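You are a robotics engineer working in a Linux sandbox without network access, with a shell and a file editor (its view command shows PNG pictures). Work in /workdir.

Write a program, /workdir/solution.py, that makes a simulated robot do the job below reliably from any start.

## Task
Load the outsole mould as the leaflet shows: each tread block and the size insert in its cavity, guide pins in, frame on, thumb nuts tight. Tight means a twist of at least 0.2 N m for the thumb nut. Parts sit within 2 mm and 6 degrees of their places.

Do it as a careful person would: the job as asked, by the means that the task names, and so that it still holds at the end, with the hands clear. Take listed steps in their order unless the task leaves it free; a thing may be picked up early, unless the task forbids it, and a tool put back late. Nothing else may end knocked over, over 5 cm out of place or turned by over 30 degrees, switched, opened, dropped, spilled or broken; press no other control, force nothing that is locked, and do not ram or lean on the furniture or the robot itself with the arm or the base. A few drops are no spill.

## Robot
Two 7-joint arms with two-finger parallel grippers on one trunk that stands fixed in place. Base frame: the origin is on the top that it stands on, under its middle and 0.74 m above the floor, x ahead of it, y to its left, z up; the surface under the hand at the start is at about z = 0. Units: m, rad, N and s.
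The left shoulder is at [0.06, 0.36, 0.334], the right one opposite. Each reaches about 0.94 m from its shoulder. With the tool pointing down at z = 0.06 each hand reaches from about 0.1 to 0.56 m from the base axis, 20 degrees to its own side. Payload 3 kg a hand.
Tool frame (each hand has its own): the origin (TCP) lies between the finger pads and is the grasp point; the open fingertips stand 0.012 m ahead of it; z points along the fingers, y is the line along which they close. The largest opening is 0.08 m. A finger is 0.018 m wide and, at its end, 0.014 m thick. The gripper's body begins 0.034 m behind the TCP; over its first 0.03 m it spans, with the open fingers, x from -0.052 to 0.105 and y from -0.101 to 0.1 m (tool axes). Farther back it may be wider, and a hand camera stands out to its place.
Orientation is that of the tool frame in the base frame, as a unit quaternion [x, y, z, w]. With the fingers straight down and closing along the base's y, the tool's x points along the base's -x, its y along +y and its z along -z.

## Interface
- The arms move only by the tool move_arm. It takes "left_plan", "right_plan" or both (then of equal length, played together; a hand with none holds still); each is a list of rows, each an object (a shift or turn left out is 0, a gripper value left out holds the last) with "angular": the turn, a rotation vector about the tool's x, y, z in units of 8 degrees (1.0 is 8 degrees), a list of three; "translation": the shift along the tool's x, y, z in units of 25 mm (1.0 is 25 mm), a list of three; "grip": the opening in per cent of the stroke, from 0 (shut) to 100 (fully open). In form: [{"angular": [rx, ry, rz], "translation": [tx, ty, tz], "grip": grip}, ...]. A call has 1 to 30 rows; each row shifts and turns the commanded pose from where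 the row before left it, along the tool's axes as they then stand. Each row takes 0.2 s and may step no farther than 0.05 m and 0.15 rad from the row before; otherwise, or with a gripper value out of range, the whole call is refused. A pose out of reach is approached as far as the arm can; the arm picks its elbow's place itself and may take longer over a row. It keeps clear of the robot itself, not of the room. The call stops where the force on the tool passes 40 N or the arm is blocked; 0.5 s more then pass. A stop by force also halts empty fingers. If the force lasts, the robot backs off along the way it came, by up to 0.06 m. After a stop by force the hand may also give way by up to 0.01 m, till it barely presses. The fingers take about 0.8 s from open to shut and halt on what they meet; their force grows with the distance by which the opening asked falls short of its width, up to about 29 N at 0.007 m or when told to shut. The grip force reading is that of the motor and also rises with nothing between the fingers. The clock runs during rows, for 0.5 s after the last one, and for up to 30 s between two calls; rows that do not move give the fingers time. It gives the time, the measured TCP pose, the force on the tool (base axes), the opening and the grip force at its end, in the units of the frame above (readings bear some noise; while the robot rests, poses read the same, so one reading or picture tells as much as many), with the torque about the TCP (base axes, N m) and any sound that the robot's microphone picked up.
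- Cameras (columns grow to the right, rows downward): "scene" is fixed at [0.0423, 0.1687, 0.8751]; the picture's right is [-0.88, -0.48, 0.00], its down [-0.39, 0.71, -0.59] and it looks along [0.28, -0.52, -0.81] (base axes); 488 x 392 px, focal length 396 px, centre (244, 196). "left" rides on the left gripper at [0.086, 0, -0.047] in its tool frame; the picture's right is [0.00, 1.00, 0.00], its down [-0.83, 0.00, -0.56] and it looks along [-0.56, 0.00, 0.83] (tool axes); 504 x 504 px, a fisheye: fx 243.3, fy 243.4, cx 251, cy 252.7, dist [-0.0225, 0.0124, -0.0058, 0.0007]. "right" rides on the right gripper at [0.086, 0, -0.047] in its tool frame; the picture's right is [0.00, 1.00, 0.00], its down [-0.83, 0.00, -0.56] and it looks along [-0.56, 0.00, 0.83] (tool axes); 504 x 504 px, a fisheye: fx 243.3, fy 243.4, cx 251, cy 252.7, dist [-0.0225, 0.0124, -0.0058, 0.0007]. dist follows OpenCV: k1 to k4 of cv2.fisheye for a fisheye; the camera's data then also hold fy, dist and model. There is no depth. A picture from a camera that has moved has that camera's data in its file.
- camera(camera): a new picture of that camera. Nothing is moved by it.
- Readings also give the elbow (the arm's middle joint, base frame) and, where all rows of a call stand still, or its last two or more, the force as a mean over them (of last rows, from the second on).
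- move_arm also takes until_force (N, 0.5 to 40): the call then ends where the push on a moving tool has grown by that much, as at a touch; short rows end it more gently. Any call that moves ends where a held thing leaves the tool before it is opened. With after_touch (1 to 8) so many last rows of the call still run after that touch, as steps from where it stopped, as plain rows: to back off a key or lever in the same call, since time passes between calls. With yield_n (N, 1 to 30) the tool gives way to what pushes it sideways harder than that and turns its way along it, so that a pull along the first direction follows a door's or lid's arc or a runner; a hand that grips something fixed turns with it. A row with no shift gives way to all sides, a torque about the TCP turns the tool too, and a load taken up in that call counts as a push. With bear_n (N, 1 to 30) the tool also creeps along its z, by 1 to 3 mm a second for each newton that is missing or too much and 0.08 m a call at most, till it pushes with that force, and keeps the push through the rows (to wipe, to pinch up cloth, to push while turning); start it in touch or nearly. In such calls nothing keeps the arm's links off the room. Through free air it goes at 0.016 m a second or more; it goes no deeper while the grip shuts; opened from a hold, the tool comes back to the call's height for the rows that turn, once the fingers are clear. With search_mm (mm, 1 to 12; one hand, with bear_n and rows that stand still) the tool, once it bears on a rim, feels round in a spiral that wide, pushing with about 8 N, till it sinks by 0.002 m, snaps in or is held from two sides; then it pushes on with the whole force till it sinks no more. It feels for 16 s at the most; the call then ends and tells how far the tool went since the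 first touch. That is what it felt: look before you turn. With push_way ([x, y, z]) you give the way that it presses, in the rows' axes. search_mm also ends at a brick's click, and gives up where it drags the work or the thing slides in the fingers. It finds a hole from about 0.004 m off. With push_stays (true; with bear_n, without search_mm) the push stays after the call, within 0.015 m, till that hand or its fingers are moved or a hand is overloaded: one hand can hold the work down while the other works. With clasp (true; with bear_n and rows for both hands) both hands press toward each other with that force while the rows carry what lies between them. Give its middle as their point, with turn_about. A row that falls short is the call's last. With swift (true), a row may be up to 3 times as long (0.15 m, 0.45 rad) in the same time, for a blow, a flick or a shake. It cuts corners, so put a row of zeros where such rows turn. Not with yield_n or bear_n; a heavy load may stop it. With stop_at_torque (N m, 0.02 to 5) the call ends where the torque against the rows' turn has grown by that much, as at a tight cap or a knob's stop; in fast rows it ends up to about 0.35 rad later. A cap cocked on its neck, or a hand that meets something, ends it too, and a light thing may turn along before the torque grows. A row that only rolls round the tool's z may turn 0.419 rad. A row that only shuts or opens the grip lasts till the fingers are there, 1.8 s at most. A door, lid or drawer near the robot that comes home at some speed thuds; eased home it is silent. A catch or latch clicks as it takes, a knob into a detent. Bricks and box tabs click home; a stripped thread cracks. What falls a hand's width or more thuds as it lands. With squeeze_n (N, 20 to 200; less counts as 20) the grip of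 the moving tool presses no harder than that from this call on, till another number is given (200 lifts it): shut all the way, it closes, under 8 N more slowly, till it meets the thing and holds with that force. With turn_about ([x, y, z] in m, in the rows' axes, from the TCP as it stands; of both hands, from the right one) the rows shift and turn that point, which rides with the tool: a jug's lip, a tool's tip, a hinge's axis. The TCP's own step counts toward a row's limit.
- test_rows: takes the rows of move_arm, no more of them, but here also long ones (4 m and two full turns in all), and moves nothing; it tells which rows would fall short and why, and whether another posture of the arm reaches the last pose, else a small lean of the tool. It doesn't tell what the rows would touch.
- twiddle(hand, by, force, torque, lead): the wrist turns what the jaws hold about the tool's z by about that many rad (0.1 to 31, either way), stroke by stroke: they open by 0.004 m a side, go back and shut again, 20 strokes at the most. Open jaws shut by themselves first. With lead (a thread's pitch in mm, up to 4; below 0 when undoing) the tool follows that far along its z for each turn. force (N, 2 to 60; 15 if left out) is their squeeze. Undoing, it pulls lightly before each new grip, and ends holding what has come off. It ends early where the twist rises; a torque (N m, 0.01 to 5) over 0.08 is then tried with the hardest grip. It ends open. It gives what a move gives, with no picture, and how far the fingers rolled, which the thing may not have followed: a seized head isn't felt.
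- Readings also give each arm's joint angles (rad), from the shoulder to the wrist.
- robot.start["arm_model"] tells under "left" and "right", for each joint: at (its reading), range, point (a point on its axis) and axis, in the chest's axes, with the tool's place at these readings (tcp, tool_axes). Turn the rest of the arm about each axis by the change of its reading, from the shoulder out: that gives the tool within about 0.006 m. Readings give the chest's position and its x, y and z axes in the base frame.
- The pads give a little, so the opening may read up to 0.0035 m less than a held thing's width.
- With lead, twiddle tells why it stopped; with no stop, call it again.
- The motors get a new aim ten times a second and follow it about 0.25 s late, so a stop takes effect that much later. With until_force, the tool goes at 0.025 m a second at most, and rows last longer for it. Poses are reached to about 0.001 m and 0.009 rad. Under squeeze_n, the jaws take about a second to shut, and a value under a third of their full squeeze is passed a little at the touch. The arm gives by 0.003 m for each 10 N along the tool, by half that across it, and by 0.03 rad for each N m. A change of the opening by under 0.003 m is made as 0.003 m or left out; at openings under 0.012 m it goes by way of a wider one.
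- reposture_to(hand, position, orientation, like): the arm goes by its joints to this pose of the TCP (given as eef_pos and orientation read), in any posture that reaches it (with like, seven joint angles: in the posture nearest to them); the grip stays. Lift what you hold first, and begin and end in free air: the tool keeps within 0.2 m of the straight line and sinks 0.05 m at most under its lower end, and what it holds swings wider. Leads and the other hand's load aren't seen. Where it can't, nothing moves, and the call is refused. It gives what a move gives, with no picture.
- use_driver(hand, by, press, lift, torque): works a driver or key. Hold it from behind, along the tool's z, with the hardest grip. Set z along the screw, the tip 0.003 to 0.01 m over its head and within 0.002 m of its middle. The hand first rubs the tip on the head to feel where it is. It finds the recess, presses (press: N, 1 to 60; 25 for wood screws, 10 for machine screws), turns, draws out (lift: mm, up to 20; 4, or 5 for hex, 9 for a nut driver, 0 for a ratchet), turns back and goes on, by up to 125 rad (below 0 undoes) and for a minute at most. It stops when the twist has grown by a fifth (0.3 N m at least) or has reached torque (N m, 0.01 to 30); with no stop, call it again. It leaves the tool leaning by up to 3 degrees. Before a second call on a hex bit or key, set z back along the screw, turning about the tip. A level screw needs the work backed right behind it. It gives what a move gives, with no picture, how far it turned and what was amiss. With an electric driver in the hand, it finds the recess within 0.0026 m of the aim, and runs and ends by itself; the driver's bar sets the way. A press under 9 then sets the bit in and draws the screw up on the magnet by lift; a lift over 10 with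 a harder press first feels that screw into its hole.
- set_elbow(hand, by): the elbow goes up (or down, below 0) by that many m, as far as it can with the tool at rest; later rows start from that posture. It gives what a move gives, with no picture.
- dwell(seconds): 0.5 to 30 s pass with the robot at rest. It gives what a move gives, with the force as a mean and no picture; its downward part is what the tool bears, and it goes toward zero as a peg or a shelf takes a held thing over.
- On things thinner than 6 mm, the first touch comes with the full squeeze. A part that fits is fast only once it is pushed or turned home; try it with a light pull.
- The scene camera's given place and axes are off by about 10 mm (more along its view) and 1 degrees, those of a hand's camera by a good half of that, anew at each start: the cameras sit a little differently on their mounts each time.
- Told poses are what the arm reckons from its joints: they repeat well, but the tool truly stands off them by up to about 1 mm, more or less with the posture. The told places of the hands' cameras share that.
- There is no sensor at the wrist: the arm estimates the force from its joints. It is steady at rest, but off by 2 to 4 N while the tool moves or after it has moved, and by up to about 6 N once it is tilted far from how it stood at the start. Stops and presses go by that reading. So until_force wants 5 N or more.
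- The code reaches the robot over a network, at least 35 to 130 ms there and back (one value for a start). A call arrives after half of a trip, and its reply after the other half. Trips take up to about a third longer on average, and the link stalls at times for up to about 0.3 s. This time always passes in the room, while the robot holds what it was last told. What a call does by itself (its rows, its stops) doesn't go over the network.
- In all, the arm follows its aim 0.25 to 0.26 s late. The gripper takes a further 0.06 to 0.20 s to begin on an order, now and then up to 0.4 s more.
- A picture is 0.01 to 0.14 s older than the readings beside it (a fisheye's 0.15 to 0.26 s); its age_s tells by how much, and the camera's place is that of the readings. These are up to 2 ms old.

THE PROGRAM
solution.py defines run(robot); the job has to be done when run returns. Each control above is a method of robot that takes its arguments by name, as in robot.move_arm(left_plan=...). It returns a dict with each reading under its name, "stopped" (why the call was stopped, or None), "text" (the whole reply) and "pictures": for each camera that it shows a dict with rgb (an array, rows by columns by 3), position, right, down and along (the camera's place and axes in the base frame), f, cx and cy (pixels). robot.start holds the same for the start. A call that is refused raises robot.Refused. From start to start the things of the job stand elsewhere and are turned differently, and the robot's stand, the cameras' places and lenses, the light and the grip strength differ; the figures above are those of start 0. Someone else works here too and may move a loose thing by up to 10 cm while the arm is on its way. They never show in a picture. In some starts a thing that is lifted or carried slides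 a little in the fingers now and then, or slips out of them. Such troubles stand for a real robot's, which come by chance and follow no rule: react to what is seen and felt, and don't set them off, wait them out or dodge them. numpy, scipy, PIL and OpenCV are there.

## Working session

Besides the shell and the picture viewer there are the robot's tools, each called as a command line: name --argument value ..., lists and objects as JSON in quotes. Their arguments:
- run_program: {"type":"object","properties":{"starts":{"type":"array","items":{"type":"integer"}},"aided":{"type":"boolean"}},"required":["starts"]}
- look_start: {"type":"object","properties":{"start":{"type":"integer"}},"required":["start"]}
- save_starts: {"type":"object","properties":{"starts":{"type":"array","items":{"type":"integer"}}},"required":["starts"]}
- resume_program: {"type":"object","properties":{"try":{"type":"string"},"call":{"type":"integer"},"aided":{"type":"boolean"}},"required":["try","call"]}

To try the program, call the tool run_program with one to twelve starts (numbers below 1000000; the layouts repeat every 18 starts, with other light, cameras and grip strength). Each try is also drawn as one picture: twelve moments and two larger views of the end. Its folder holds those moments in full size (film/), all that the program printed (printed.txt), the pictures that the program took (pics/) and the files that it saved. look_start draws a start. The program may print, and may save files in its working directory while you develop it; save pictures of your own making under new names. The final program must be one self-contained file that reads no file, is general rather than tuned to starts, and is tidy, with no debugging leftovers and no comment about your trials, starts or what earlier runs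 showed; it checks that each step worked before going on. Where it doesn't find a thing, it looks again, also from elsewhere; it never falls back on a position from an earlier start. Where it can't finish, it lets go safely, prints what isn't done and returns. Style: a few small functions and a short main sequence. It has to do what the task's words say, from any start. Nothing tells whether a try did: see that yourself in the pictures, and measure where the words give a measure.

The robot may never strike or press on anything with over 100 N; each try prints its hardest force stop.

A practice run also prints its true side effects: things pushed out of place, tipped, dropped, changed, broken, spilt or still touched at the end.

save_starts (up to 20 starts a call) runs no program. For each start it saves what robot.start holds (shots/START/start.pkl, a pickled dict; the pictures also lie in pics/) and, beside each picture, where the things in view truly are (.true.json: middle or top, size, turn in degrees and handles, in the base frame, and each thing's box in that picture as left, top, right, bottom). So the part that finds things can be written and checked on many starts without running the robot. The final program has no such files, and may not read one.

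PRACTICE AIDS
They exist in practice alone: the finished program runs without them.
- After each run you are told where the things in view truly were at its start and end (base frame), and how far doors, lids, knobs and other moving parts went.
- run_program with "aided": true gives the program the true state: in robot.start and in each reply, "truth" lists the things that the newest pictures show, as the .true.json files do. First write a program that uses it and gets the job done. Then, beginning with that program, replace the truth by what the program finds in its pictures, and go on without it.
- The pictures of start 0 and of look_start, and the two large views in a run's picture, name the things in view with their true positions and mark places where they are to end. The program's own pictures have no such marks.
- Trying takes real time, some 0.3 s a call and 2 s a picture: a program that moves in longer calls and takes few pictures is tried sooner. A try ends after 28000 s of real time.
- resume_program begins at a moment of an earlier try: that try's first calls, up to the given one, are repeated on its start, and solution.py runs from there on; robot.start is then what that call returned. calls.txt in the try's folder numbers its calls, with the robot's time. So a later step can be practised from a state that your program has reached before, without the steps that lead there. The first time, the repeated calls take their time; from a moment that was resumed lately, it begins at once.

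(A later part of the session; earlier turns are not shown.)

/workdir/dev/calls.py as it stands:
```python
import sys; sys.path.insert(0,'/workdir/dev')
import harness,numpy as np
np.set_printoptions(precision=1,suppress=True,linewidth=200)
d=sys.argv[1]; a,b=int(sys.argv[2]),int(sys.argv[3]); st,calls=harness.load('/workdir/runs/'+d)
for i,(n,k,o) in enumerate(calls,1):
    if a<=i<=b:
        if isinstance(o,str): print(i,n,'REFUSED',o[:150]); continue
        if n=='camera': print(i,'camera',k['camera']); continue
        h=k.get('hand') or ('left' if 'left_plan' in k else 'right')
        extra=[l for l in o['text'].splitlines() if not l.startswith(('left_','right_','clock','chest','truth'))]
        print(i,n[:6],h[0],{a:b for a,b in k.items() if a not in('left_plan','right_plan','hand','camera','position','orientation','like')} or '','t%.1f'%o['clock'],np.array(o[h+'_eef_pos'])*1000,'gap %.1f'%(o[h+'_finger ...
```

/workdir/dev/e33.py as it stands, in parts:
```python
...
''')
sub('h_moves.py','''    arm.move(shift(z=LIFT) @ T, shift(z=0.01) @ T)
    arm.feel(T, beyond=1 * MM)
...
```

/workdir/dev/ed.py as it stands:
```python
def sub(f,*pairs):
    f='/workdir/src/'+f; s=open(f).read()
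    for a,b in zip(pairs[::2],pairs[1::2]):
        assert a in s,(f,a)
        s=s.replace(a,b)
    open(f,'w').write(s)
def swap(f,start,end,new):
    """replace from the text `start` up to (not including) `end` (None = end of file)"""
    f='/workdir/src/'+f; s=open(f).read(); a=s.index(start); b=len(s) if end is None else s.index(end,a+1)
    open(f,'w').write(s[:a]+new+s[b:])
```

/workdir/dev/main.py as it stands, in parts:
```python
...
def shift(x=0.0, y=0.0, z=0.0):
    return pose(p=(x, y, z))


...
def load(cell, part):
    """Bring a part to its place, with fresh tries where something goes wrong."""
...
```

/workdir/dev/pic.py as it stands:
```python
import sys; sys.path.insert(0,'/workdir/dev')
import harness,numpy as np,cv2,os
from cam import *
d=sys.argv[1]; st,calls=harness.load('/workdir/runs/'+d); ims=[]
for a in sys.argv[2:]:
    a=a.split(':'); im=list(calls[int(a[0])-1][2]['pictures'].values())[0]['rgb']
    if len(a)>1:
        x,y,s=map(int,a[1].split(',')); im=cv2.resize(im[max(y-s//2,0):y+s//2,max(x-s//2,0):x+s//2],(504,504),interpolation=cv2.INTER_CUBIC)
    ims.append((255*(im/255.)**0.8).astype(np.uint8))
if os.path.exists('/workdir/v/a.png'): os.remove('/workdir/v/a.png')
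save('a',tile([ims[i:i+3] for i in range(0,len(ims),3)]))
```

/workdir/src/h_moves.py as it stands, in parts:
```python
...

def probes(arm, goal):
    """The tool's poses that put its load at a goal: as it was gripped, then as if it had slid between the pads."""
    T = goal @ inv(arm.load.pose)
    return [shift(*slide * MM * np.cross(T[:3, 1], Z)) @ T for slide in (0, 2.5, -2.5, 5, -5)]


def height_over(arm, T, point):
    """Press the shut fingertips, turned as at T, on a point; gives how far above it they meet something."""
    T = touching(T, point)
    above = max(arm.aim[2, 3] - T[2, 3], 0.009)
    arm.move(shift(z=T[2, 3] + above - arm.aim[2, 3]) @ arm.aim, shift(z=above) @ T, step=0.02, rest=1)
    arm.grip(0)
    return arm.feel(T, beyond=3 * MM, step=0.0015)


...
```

```bash
cd /workdir; f() { echo "== $1"; sed -n "$2" runs/033_start$1/log.txt | cut -c1-150; }; f 19 104,136p; f 24 28,48p; f 24 66,92p;  f 24 250,272p
```

```text
== 19
   grip 9.4 of 10.0 [-0.3 0.2 0.5 | -0.0 -0.1 -0.0]
   REFUSED 289 reposture_to it found no way there; nothing moved
   mould 0.86 [0.0 0.1 1.0 | 0.0 0.1 -0.5]
   down -0.8 [-0.1 0.1 -0.8 | 0.1 0.1 -0.0] [0.6 0.3 6.8] TRUE [ 0.4 -0.4 -0.8] yaw 0 tilt 0
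   height -1.0 tilt 28 [ 0.7 -0.7  4.5] TRUE [ 0.4 -0.4 -0.8] yaw 0 tilt 0
near front block call 299 t 497
   relay near front block right tilt 45 60 slant 79 64 width 43 2.7 1.1 1.1 
   confirm near front block 0.33 [0.3 0.7 2.4 | 0.1 -0.3 0.1] TRUE none
near front block: it is not where it was seen
near front block call 304 t 506
   frame 0.84 ('[0.1 171.5 12.0 | -0.0 0.1 -0.9]', 'TRUE [0.3 0.3 0. ] yaw -0 tilt 0')
   spots [[-163, 368], [-133, 271], [320, 302], [236, 260], [439, -240], [-139, 433]] call 331
   examined near front block 0.49 slant 56 [-137.   337.    26.9] 3 TRUE none call 341
   relay near front block left tilt 25 2 slant 56 51 width 28 3.6 1.9 0.3 
   confirm near front block 0.14 [0.1 -3.9 -4.9 | 0.1 0.2 -0.2] TRUE none
near front block: it is not where it was seen
near front block call 348 t 608
   noticed near front block 0.84 [325. 290.  10.] TRUE [0.8 0.7 0.1] yaw 1 tilt 0
   relay near front block right tilt 25 25 slant 0 0 width 70 2.5 1.1 0.3 
   confirm near front block 0.48 [3.9 1.3 -0.1 | -0.0 -0.0 -1.5] TRUE [0.1 4.8 0.1] yaw 2 tilt 0
   grip 27.8 of 34.9 [-0.7 0.7 -4.7 | -0.2 -0.1 0.2]
near front block call 377 t 662
   direct near front block right tilt 38 38 slant 0 0 width 10 1.5 0.3 1.5 
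   confirm near front block 0.86 [-2.9 -4.1 -0.2 | 0.0 -0.0 -4.5] TRUE [ 0.6 -0.3  0.2] yaw -0 tilt 0
near front block: it is not where it was seen
near front block call 380 t 665
   direct near front block right tilt 38 38 slant 0 0 width 10 1.5 0.3 1.5 
   confirm near front block 0.88 [-0.6 -0.1 -0.2 | 0.0 -0.0 -0.8] TRUE [ 1.2 -0.4  0.2] yaw 1 tilt 0
   grip 9.4 of 10.0 [0.2 0.4 -0.3 | 0.1 0.1 0.0]
   mould 0.87 [-0.0 -1.0 0.2 | -0.1 0.1 -0.4]
   down -0.3 [-0.1 0.5 -0.3 | 0.0 0.0 -0.1] [ 0.9 -2.9  2. ] TRUE [ 0.6 -0.5 -0. ] yaw 0 tilt 0
   height 0.2 tilt 38 [ 1.1 -3.7  2.9] TRUE [ 0.6 -0.5 -0. ] yaw 0 tilt 0
toe block call 396 t 686
== 24
size insert call 49 t 85
   direct size insert right tilt 0 0 slant 0 0 width 22 0.0 0.7 1.0 
   confirm size insert 0.82 [0.4 -2.8 -0.1 | -0.0 -0.0 -0.9] TRUE [-1.1 -1.1  0.1] yaw -0 tilt 0
   grip 21.5 of 22.0 [0.4 -0.3 0.5 | -0.0 -0.1 0.1]
   mould 0.86 [-1.3 -0.7 0.2 | -0.1 0.2 -1.0]
   down 5.5 [-0.6 -0.5 5.5 | -0.1 0.0 -0.2] [ 0.1 -0.3  0. ] TRUE [0.8 0.3 5.7] yaw -0 tilt 0
   down 5.7 [-0.2 2.6 5.7 | -0.1 -0.1 -0.2] [-1.2  0.2  0.1] TRUE [3.8 0.3 5.7] yaw -0 tilt 0
   down 5.4 [-0.0 -2.9 5.4 | -0.1 -0.1 -0.2] [ 0.6 -0.5 -0.4] TRUE [-2.2  0.3  5.7] yaw -0 tilt 0
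   down 5.5 [0.2 5.3 5.5 | -0.1 -0.1 -0.2] [ 1.5  0.3 -0.1] TRUE [5.8 0.3 5.7] yaw -0 tilt 0
   down 5.8 [-0.2 -5.1 5.8 | -0.1 -0.1 -0.2] [ 0.8  0.2 -0.3] TRUE [-4.2  0.3  5.7] yaw -0 tilt 0
size insert: it does not go in
size insert call 83 t 137
   direct size insert right tilt 0 0 slant 0 0 width 34 0.3 0.7 1.0 
   confirm size insert 0.87 [1.7 0.9 -0.1 | -0.0 0.0 -0.6] TRUE [-0.2 -0.9  0.1] yaw 1 tilt 0
   grip 33.4 of 34.0 [-0.6 -0.2 0.2 | 0.0 -0.2 0.0]
   mould 0.91 [0.0 -0.3 0.2 | 0.0 -0.0 -0.7]
   down 5.5 [0.1 0.1 5.5 | -0.1 0.2 -0.2] [ 0.2 -1.5  0.5] TRUE [0.6 1.5 5.8] yaw -0 tilt 0
   down 5.5 [-2.2 -0.2 5.5 | -0.1 0.2 -0.2] [-0.2 -2.1  0.1] TRUE [-0.4  3.5  5.8] yaw -0 tilt 0
   down -0.5 [2.1 0.2 -0.5 | -0.1 0.2 -0.2] [ 0.4 -0.4 -0.2] TRUE [ 0.6 -0.5 -0.2] yaw -0 tilt 0
   height -0.1 tilt 0 [-0.1 -1.5  0.5] TRUE [ 0.6 -0.5 -0.2] yaw -0 tilt 0
far heel block call 106 t 169
== 24
near heel block call 157 t 254
   relay near heel block left tilt 6 6 slant 0 0 width 70 2.3 1.5 1.1 
   confirm near heel block 0.84 [-0.4 -2.8 -0.1 | 0.1 -0.0 0.3] TRUE [-0.2  0.2  0.1] yaw -0 tilt 0
   grip 9.1 of 13.8 [-0.3 -0.0 -0.4 | -0.1 -0.1 -0.0]
near heel block call 171 t 292
   direct near heel block right tilt 0 0 slant 0 0 width 16 0.3 0.3 0.4 
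   confirm near heel block 0.84 [1.3 0.9 -0.3 | 0.0 -0.0 21.3] TRUE [ 1.4 -0.2  0.3] yaw 1 tilt 0
near heel block: it is not where it was seen
near heel block call 178 t 306
   direct near heel block right tilt 0 0 slant 0 0 width 16 0.3 0.3 0.4 
   confirm near heel block 0.83 [-0.3 0.1 -0.1 | 0.1 0.0 0.2] TRUE [ 1.2 -0.1  0.1] yaw 1 tilt 0
   grip 14.6 of 16.0 [0.1 0.5 0.5 | -0.2 -0.1 0.1]
   mould 0.93 [-0.1 0.6 0.2 | 0.2 -0.0 -0.5]
   down 2.5 [-0.7 -0.2 2.5 | -0.1 0.0 0.1] [-0.4 -0.2  1.7] TRUE [-0.7  0.3  3. ] yaw 0 tilt 0
   down 2.8 [0.5 -1.0 2.8 | 0.1 0.1 0.0] [ 4.4 -1.7 -2.9] TRUE [-0.7 -0.7  3. ] yaw 0 tilt 0
   down 5.8 [0.2 2.5 5.8 | -0.1 0.1 -0.1] [-0.5 -1.3  0.6] TRUE [2.3 0.3 6. ] yaw 0 tilt 0
   down 6.0 [-0.3 -5.0 6.0 | -0.1 0.1 -0.1] [ 1.6 -1.  -0.3] TRUE [-4.7  0.3  6. ] yaw 0 tilt 0
   down 8.6 [-0.3 4.1 8.6 | 0.1 0.2 -0.1] [-0.1  0.8 -1.7] TRUE [4.3 0.3 9. ] yaw 0 tilt 0
near heel block: it does not go in
near heel block call 207 t 345
   direct near heel block right tilt 0 0 slant 0 0 width 16 0.3 0.4 0.4 
   confirm near heel block 0.75 [0.4 1.6 -0.1 | 0.0 0.0 -0.8] TRUE [ 1.7 -0.2  0.1] yaw 1 tilt 0
   grip 14.6 of 16.0 [-0.0 -0.1 0.9 | -0.0 0.1 0.0]
   mould 0.93 [0.6 0.7 0.0 | 0.1 -0.0 -0.4]
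   down 0.1 [-0.2 0.1 0.1 | 0.1 -0.1 0.2] [ 1.3 -2.9  6.2] TRUE [-1.6  0.   0. ] yaw 1 tilt 0
   height -0.5 tilt 0 [ 0.5 -2.8  6.6] TRUE [-0.6  0.   0. ] yaw 0 tilt 0
near breast block call 222 t 369
== 24
near thumb nut call 631 t 1035
   relay near thumb nut left tilt 0 54 slant 54 0 width 26 0.0 0.8 1.1 
   confirm near thumb nut 0.64 [1.5 -0.7 2.1 | 0.2 -0.0 -0.1] TRUE none
near thumb nut: the fingers have no room there
near thumb nut call 635 t 1042
   relay near thumb nut left tilt 15 60 slant 54 9 width 26 0.6 0.8 1.5 
   confirm near thumb nut 0.72 [0.1 -0.2 0.2 | -0.0 -0.0 0.0] TRUE none
   grip 0.0 of 26.2 [4.9 -0.3 -20.4 | -0.1 -0.2 0.0]
near thumb nut: it is not between the fingers
near thumb nut call 640 t 1050
   examined near thumb nut 0.77 slant 54 [97.8 87.9 11.5] 3 TRUE none call 649
   relay near thumb nut right tilt 15 60 slant 54 9 width 26 0.6 1.1 1.4 
   confirm near thumb nut 0.78 [-0.1 -0.8 0.1 | 0.1 0.0 -0.0] TRUE none
   grip 0.0 of 26.0 [5.9 0.1 -20.3 | -0.1 -0.2 -0.0]
near thumb nut: it is not between the fingers
near thumb nut call 656 t 1084
   examined near thumb nut 0.74 slant 56 [96.9 88.1 10.3] 3 TRUE none call 665
   relay near thumb nut left tilt 0 56 slant 56 0 width 26 0.7 0.9 1.1 
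   confirm near thumb nut 0.70 [0.1 1.3 0.3 | -0.3 -0.0 0.2] TRUE none
   grip 24.4 of 26.2 [0.0 -0.1 0.3 | -0.2 -0.0 -0.1]
near thumb nut call 678 t 1132
   direct near thumb nut left tilt 0 0 slant 0 0 width 26 0.0 0.3 1.2 180
   confirm near thumb nut 0.76 [0.7 -0.3 -0.0 | -0.0 0.0 0.0] TRUE [ 0.9 -0.3  0. ] yaw -120 tilt 0
```

```bash
cd /workdir/dev; python3 calls.py 033_start24 636 641 200; python3 calls.py 033_start24 652 657 200; python3 pic.py 033_start24 637 653
```

```text
636 repost l  t1045.9 [ 343.2 -146.2   90.4] gap 36.0 F [-0.2  0.5 -0.7] T [-0.24, 0.04, -0.05] stops so far: 1, the hardest at 40 N
637 camera left
638 move_a l  t1047.4 [ 330.1 -147.2   41.4] gap 36.0 F [ 0.4 -0.3  1.1] T [-0.14, 0.14, 0.01] left joints allow a turn about the tool's z of: [5.411, -1.396] stops so far: 1, the hardest at 40 N
639 move_a l {'until_force': 11} t1048.7 [ 330.5 -147.6   37.7] gap 36.1 F [-0.9 -0.3  1.4] T [-0.05, 0.07, 0.08] left joints allow a turn about the tool's z of: [5.411, -1.396] stops so far: 1, the hardest at 40 N stopped in row 4 (left hand): the force on the tool changed by as much as was asked; the commanded 
640 move_a l  t1049.5 [ 330.5 -147.5   37.8] gap 36.1 F [-1.   0.   0.7] T [-0.08, 0.06, 0.09] left joints allow a turn about the tool's z of: [5.411, -1.396] stops so far: 1, the hardest at 40 N
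641 move_a l  t1050.9 [ 342.7 -145.3   89.9] gap 36.0 F [-0.3  0.5  0.4] T [-0.07, -0.07, 0.1] left joints allow a turn about the tool's z of: [5.411, -1.222] stops so far: 1, the hardest at 40 N
652 repost r  t1081.0 [ 343.6 -145.2   90.2] gap 36.4 F [-0.1  0.5 -2.1] T [-0.02, -0.08, 0.15] stops so far: 1, the hardest at 40 N
653 camera right
654 move_a r  t1082.5 [ 329.9 -146.6   41.7] gap 36.4 F [ 0.5  0.6 -2.5] T [-0.12, 0.12, 0.13] right joints allow a turn about the tool's z of: [1.745, -4.887] stops so far: 1, the hardest at 40 N
655 move_a r {'until_force': 11} t1083.7 [ 329.8 -146.5   37.9] gap 36.5 F [-0.8 -0.9  0. ] T [0.12, -0.07, 0.09] right joints allow a turn about the tool's z of: [1.745, -4.887] stops so far: 1, the hardest at 40 N stopped in row 3 (right hand): the force on the tool changed by as much as was asked; the commande
656 move_a r  t1084.4 [ 329.8 -146.5   37.9] gap 36.5 F [-0.6 -0.8 -0.3] T [0.11, -0.09, 0.07] right joints allow a turn about the tool's z of: [1.745, -4.887] stops so far: 1, the hardest at 40 N
657 move_a r  t1086.0 [ 343.2 -145.2   89.5] gap 36.4 F [ 0.9 -0.9 -3.3] T [0.04, 0.07, -0.07] right joints allow a turn about the tool's z of: [1.745, -4.887] stops so far: 1, the hardest at 40 N
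```

```bash
cd /workdir/dev; python3 - <<'E'
from ed import *
swap('h_moves.py','def probes(','def height_over(','''def probes(arm, goal):
    """The tool's poses that put its load at a goal: as it was gripped, then as if it sat a little off in the pads."""
    T = goal @ inv(arm.load.pose)
    offsets = MM * np.array([(0, 0), (2.5, 0), (-2.5, 0), (0, 1.5), (0, -1.5), (5, 0), (-5, 0)])
    return [shift(*slide * np.cross(T[:3, 1], Z) + across * T[:3, 1]) @ T for slide, across in offsets]


''')
E
cat > lint.py <<'E'
import ast,re,subprocess,glob,collections
src=''.join(open(f).read() for f in sorted(glob.glob('/workdir/src/*.py')))
src=''.join(l for l in src.splitlines(True) if '#DBG' not in l)
t=ast.parse(src); words=collections.Counter(re.findall(r'[A-Za-z_]\w*',src))
names=set()
for n in ast.walk(t):
    if isinstance(n,(ast.FunctionDef,ast.ClassDef)): names.add(n.name)
    if isinstance(n,ast.Name) and isinstance(n.ctx,ast.Store): names.add(n.id)
    if isinstance(n,ast.Attribute) and isinstance(n.ctx,ast.Store): names.add(n.attr)
    if isinstance(n,ast.alias): names.add(n.asname or n.name)
print('once:',[n for n in names if words[n]<2])
for f in ast.walk(t):
    if isinstance(f,ast.FunctionDef):
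        st={n.id for n in ast.walk(f) if isinstance(n,ast.Name) and isinstance(n.ctx,ast.Store)}|{a.arg for a in f.args.args}
        ld={n.id for n in ast.walk(f) if isinstance(n,ast.Name) and isinstance(n.ctx,ast.Load)}
        if st-ld-{'_','self'}: print('unused',f.name,st-ld-{'_','self'})
        if f.end_lineno-f.lineno>27: print('long',f.name,f.end_lineno-f.lineno)
import builtins
defined=names|{a.arg for f in ast.walk(t) if isinstance(f,(ast.FunctionDef,ast.Lambda)) for a in f.args.args+[x for x in (f.args.vararg,f.args.kwarg) if x]+f.args.kwonlyargs}|set(dir(builtins))|{h.name for h in ast.walk(t) if isinstance(h,ast.ExceptHandler)}
print('undefined:',{n.id for n in ast.walk(t) if isinstance(n,ast.Name)}-defined)
L=src.splitlines(); print(len(L),'lines;',sum(len(l)>120 for l in L),'over 120')
E
python3 lint.py; cd ..; grep -n '.\{121,\}' src/*.py | grep -v '#DBG' | sed 's/^src\///' 
```

```text
once: []
unused glance {'share'}
unused set_aside {'cell'}
long route 32
undefined: set()
2003 lines; 47 over 120
b_parts.py:30:              + [(circle(radius, hole, 16), 8, 1) for radius, holes in ((5.65, PIN_HOLES), (5.05, STUDS)) for hole in holes],
b_parts.py:45:    (408, 460, -12, 102, 163), (418, 450, -23, 113, 163), (398, 462, -182, -84, 26), (408, 452, -166, -103, 78), (470, 800, -150, 250, 140),
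b_parts.py:51:    (shift(-0.04, 0, 0.09), (0.105, 0.026, 0.012)), (shift(-0.008, 0, 0.1) @ turn(Y, -13) @ shift(z=0.45), (0.024, 0.02, 0.45))]
c_vision.py:43:        bent = np.tan(a.clip(0, 1.5)) if self.dist is None else a * np.polyval([*self.dist[::-1], 1], a.clip(0, 1.5) ** 2)
c_vision.py:76:        """The same view less the ridges of known things (solids and poses) and of an earlier view from the same pose."""
c_vision.py:90:        view.ridges = np.array([cv2.GaussianBlur(cv2.dilate(r, np.ones((size, size))), (0, 0), size / 4) for r in self.ridges])
c_vision.py:195:    flat, seen, grid = rectify(view, (view.ridges.max(0) - 0.22).clip(0, 0.1), np.append(view.eye[:2], 12 * MM), half, 2 * MM)
c_vision.py:202:    """Those of the poses at which a part's edges lie best on the views' ridges, each after its best shift: score, pose, part."""
c_vision.py:204:    lags = [np.unique((view.project(middle + shifts) - view.project(middle)).round().astype(int) @ [1, view.rgb.shape[1]],
c_vision.py:210:            places = np.ravel_multi_index((abs(normals @ NORMALS.T).argmax(1), *pixels.round().astype(int).T[::-1]), view.ridges.shape)
c_vision.py:235:        part, [shift(*point - 10 * MM * Z) @ turn(Z, yaw) @ side for side in part.sides for yaw in range(0, 360, 360 if part.round else 12)],
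c_vision.py:244:    return best([settle(pin, shift(*by) @ T, [view], (1, 1, 0.1, 0, 0, 0), reaches=(1.5, 1.5)) for by in lattice(1, 1, 1, 0) * MM], 1)[0]
c_vision.py:249:    poses = [mouth @ turn(Z, yaw) @ turn(Y, lean) @ shift(z=-5 * MM) for lean in range(22, 60, 6) for yaw in range(0, 360, 8)]
c_vision.py:259:            shift(*point[:2], z * MM) @ turn(Z, yaw) @ turn(Y, 90) @ centred for z in (5, 25, 29) for yaw in range(0, 180, 10)]
c_vision.py:273:    guesses = trace(part, attitudes(part, point), [view.blurred(5) for view in views], lattice(3.5, *free[:3] * (28, 28, 14)) * MM, 40, 3)
d_arms.py:218:        return any(self.cell.call("move_arm", **{f"{self.name}_plan": rows[i:i + 30]}, **stops) for i in range(0, len(rows), 30))
d_arms.py:262:            gap = np.minimum(self.body_gap(q, beside), self.room_gap(q, self.cell.boxes()) - 0.003) if len(q) else np.zeros(0)
d_arms.py:307:        wanted = np.minimum(np.minimum(gaps[0] + run * share, gaps[-1] + run * (1 - share)) - 0.003, [0.0, 0.025, 0.012])
e_cell.py:59:        """How far a hand at T with that gap between its fingers keeps from all that stands on the table but the part."""
e_cell.py:110:    """The pose on the mould's top level at which a drawing (outlines and their values) best fits a picture's feature."""
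e_cell.py:143:    for slack, leans in (((5, 5, 2, 1, 0.5, 2), [(0, 0)]), ((5, 5, 5, 4, 2, 2), itertools.product((0, 8, -8, 16, -16), (0, 6, -6)))):
e_cell.py:144:        fits = [fit(FRAME, shift(*sight * (z - 12) * MM + 12 * MM * Z) @ T @ turn(X, roll) @ turn(Y, pitch), views, slack, (6, 4, 3, 2, 1.5))
f_search.py:43:        if share > 0.7 and upright(T) and not (part.round or part in noted) and not crosses(pieces, point[None], view.eye)[0]:
f_search.py:56:        views += filter(None, [cell.peek(point, distance, tilts=(0, 14, 28, 42, -20), aslants=(36, 52, 12), unlike=views)])
f_search.py:69:    """How well a part at a pose fits the views; less if it would float or lie inside something, or has the wrong colour."""
f_search.py:70:    points, middle, pieces = apply(T, part.solid.points), apply(T, part.solid.centre if part.round else part.core), cell.pieces(part)
f_search.py:76:    sunk = piece_gaps(pieces, balls[points[:, 2] > points[:, 2].min() + 7 * MM]).min() < -2 * MM or points[:, 2].min() < -3 * MM
f_search.py:84:    fits = [] if stand is None else [(np.median([in_stand(parts[0], stand, view)[0] for view in views]), stand, parts[0])]
f_search.py:122:        T, share = max([spot_frame(views[i:] + views[:i]) for i in range(len(views))] + [(part.pose, 0.5)], key=lambda f: f[1])
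f_search.py:177:    cell.overview = views = [view for view in (cell.peek(apply(cell.mould, np.array([u, v, 0])), 0.28) for u, v in LOOKOUTS) if view]
g_handling.py:76:    """Straight ways down to a pose and their costs: along the fingers, from clear of the robot's feet, from any side."""
g_handling.py:77:    outward = unit(min((near[:3, 3] * (X + Y) - foot for foot in (0, arm.chain.foot, arm.other.chain.foot)), key=np.linalg.norm))
g_handling.py:121:            end = turning(cell, arm, part, hold) if part in cell.nuts else reach(cell, arm, part, hold, alike(part, goal))
g_handling.py:150:    for yaw, tilt, rise, aside in itertools.product(range(0, 360, 10 if cramped else 30), (-25, -22, -15, 0, 15, 30, 45),
g_handling.py:151:                                                    *(((0, 4, 8, 13, 19), (0, 8, -8)) if cramped else ((0, 4, 8), (0,)))):
g_handling.py:164:            found.append(Hold(tool, np.ptp(y), cost / (1 + 2 * cramped) + abs(aside) / 8 + cramped * squint(x, y, z) / (2 * MM)))
g_handling.py:195:    spots = apply(cell.mould, np.array([(u, v, 0.01) for u in np.arange(-0.36, 0.37, 0.03) for v in np.arange(-0.15, 0.2, 0.03)]))
g_handling.py:196:    pieces = cell.pieces() + NEIGHBOURS.placed(cell.mould) + (FRAME.placed(cell.frame.pose) if cell.frame.pose is not None else [])
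h_moves.py:81:    things = [(other.solid, other.pose) for other in cell.parts if (other.done or other.turned) and other is not cell.frame]
i_frame.py:13:    plans = {f"{arm.name}_plan": rows_between(arm.aim, T, step, count) + [{}] * rest for arm, T in zip(cell.arms, targets)}
i_frame.py:34:    return [first @ nudge(six * share) for share in np.linspace(0, 1, 2 + int(max(abs(six[5]) / 0.2, np.linalg.norm(six[:3]) / 0.05)))]
i_frame.py:39:    return [Hold(hand_pose(rail + 9 * MM * np.sin(np.radians(tilt)) * Z, yaw, tilt) @ shift(z=-0.012), RAIL_WIDTH, tilt / 80)
i_frame.py:47:    free = [[hold for hold in rail_holds(rail) if cell.clearance(start @ hold.tool, RAIL_WIDTH + SPREAD, cell.frame) > 0]
i_frame.py:56:                    best = cheapest(best, (cost + other_cost + left.cost + right.cost, (left, right), (path[0], other_path[0])))
i_frame.py:74:    others = np.vstack([apply(part.pose, part.solid.points) for part in cell.parts if part is not frame and part.pose is not None])
i_frame.py:140:        heights = [height_over(arm, T, apply(goal, rail * (X + Y) + frame.top * Z)) for arm, T, rail in zip(cell.arms, tools, END_RAILS)]
z_main.py:47:    strays = [other for other in cell.parts if other not in (part, cell.frame) and not other.done and cell.on_mould(other)]
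```

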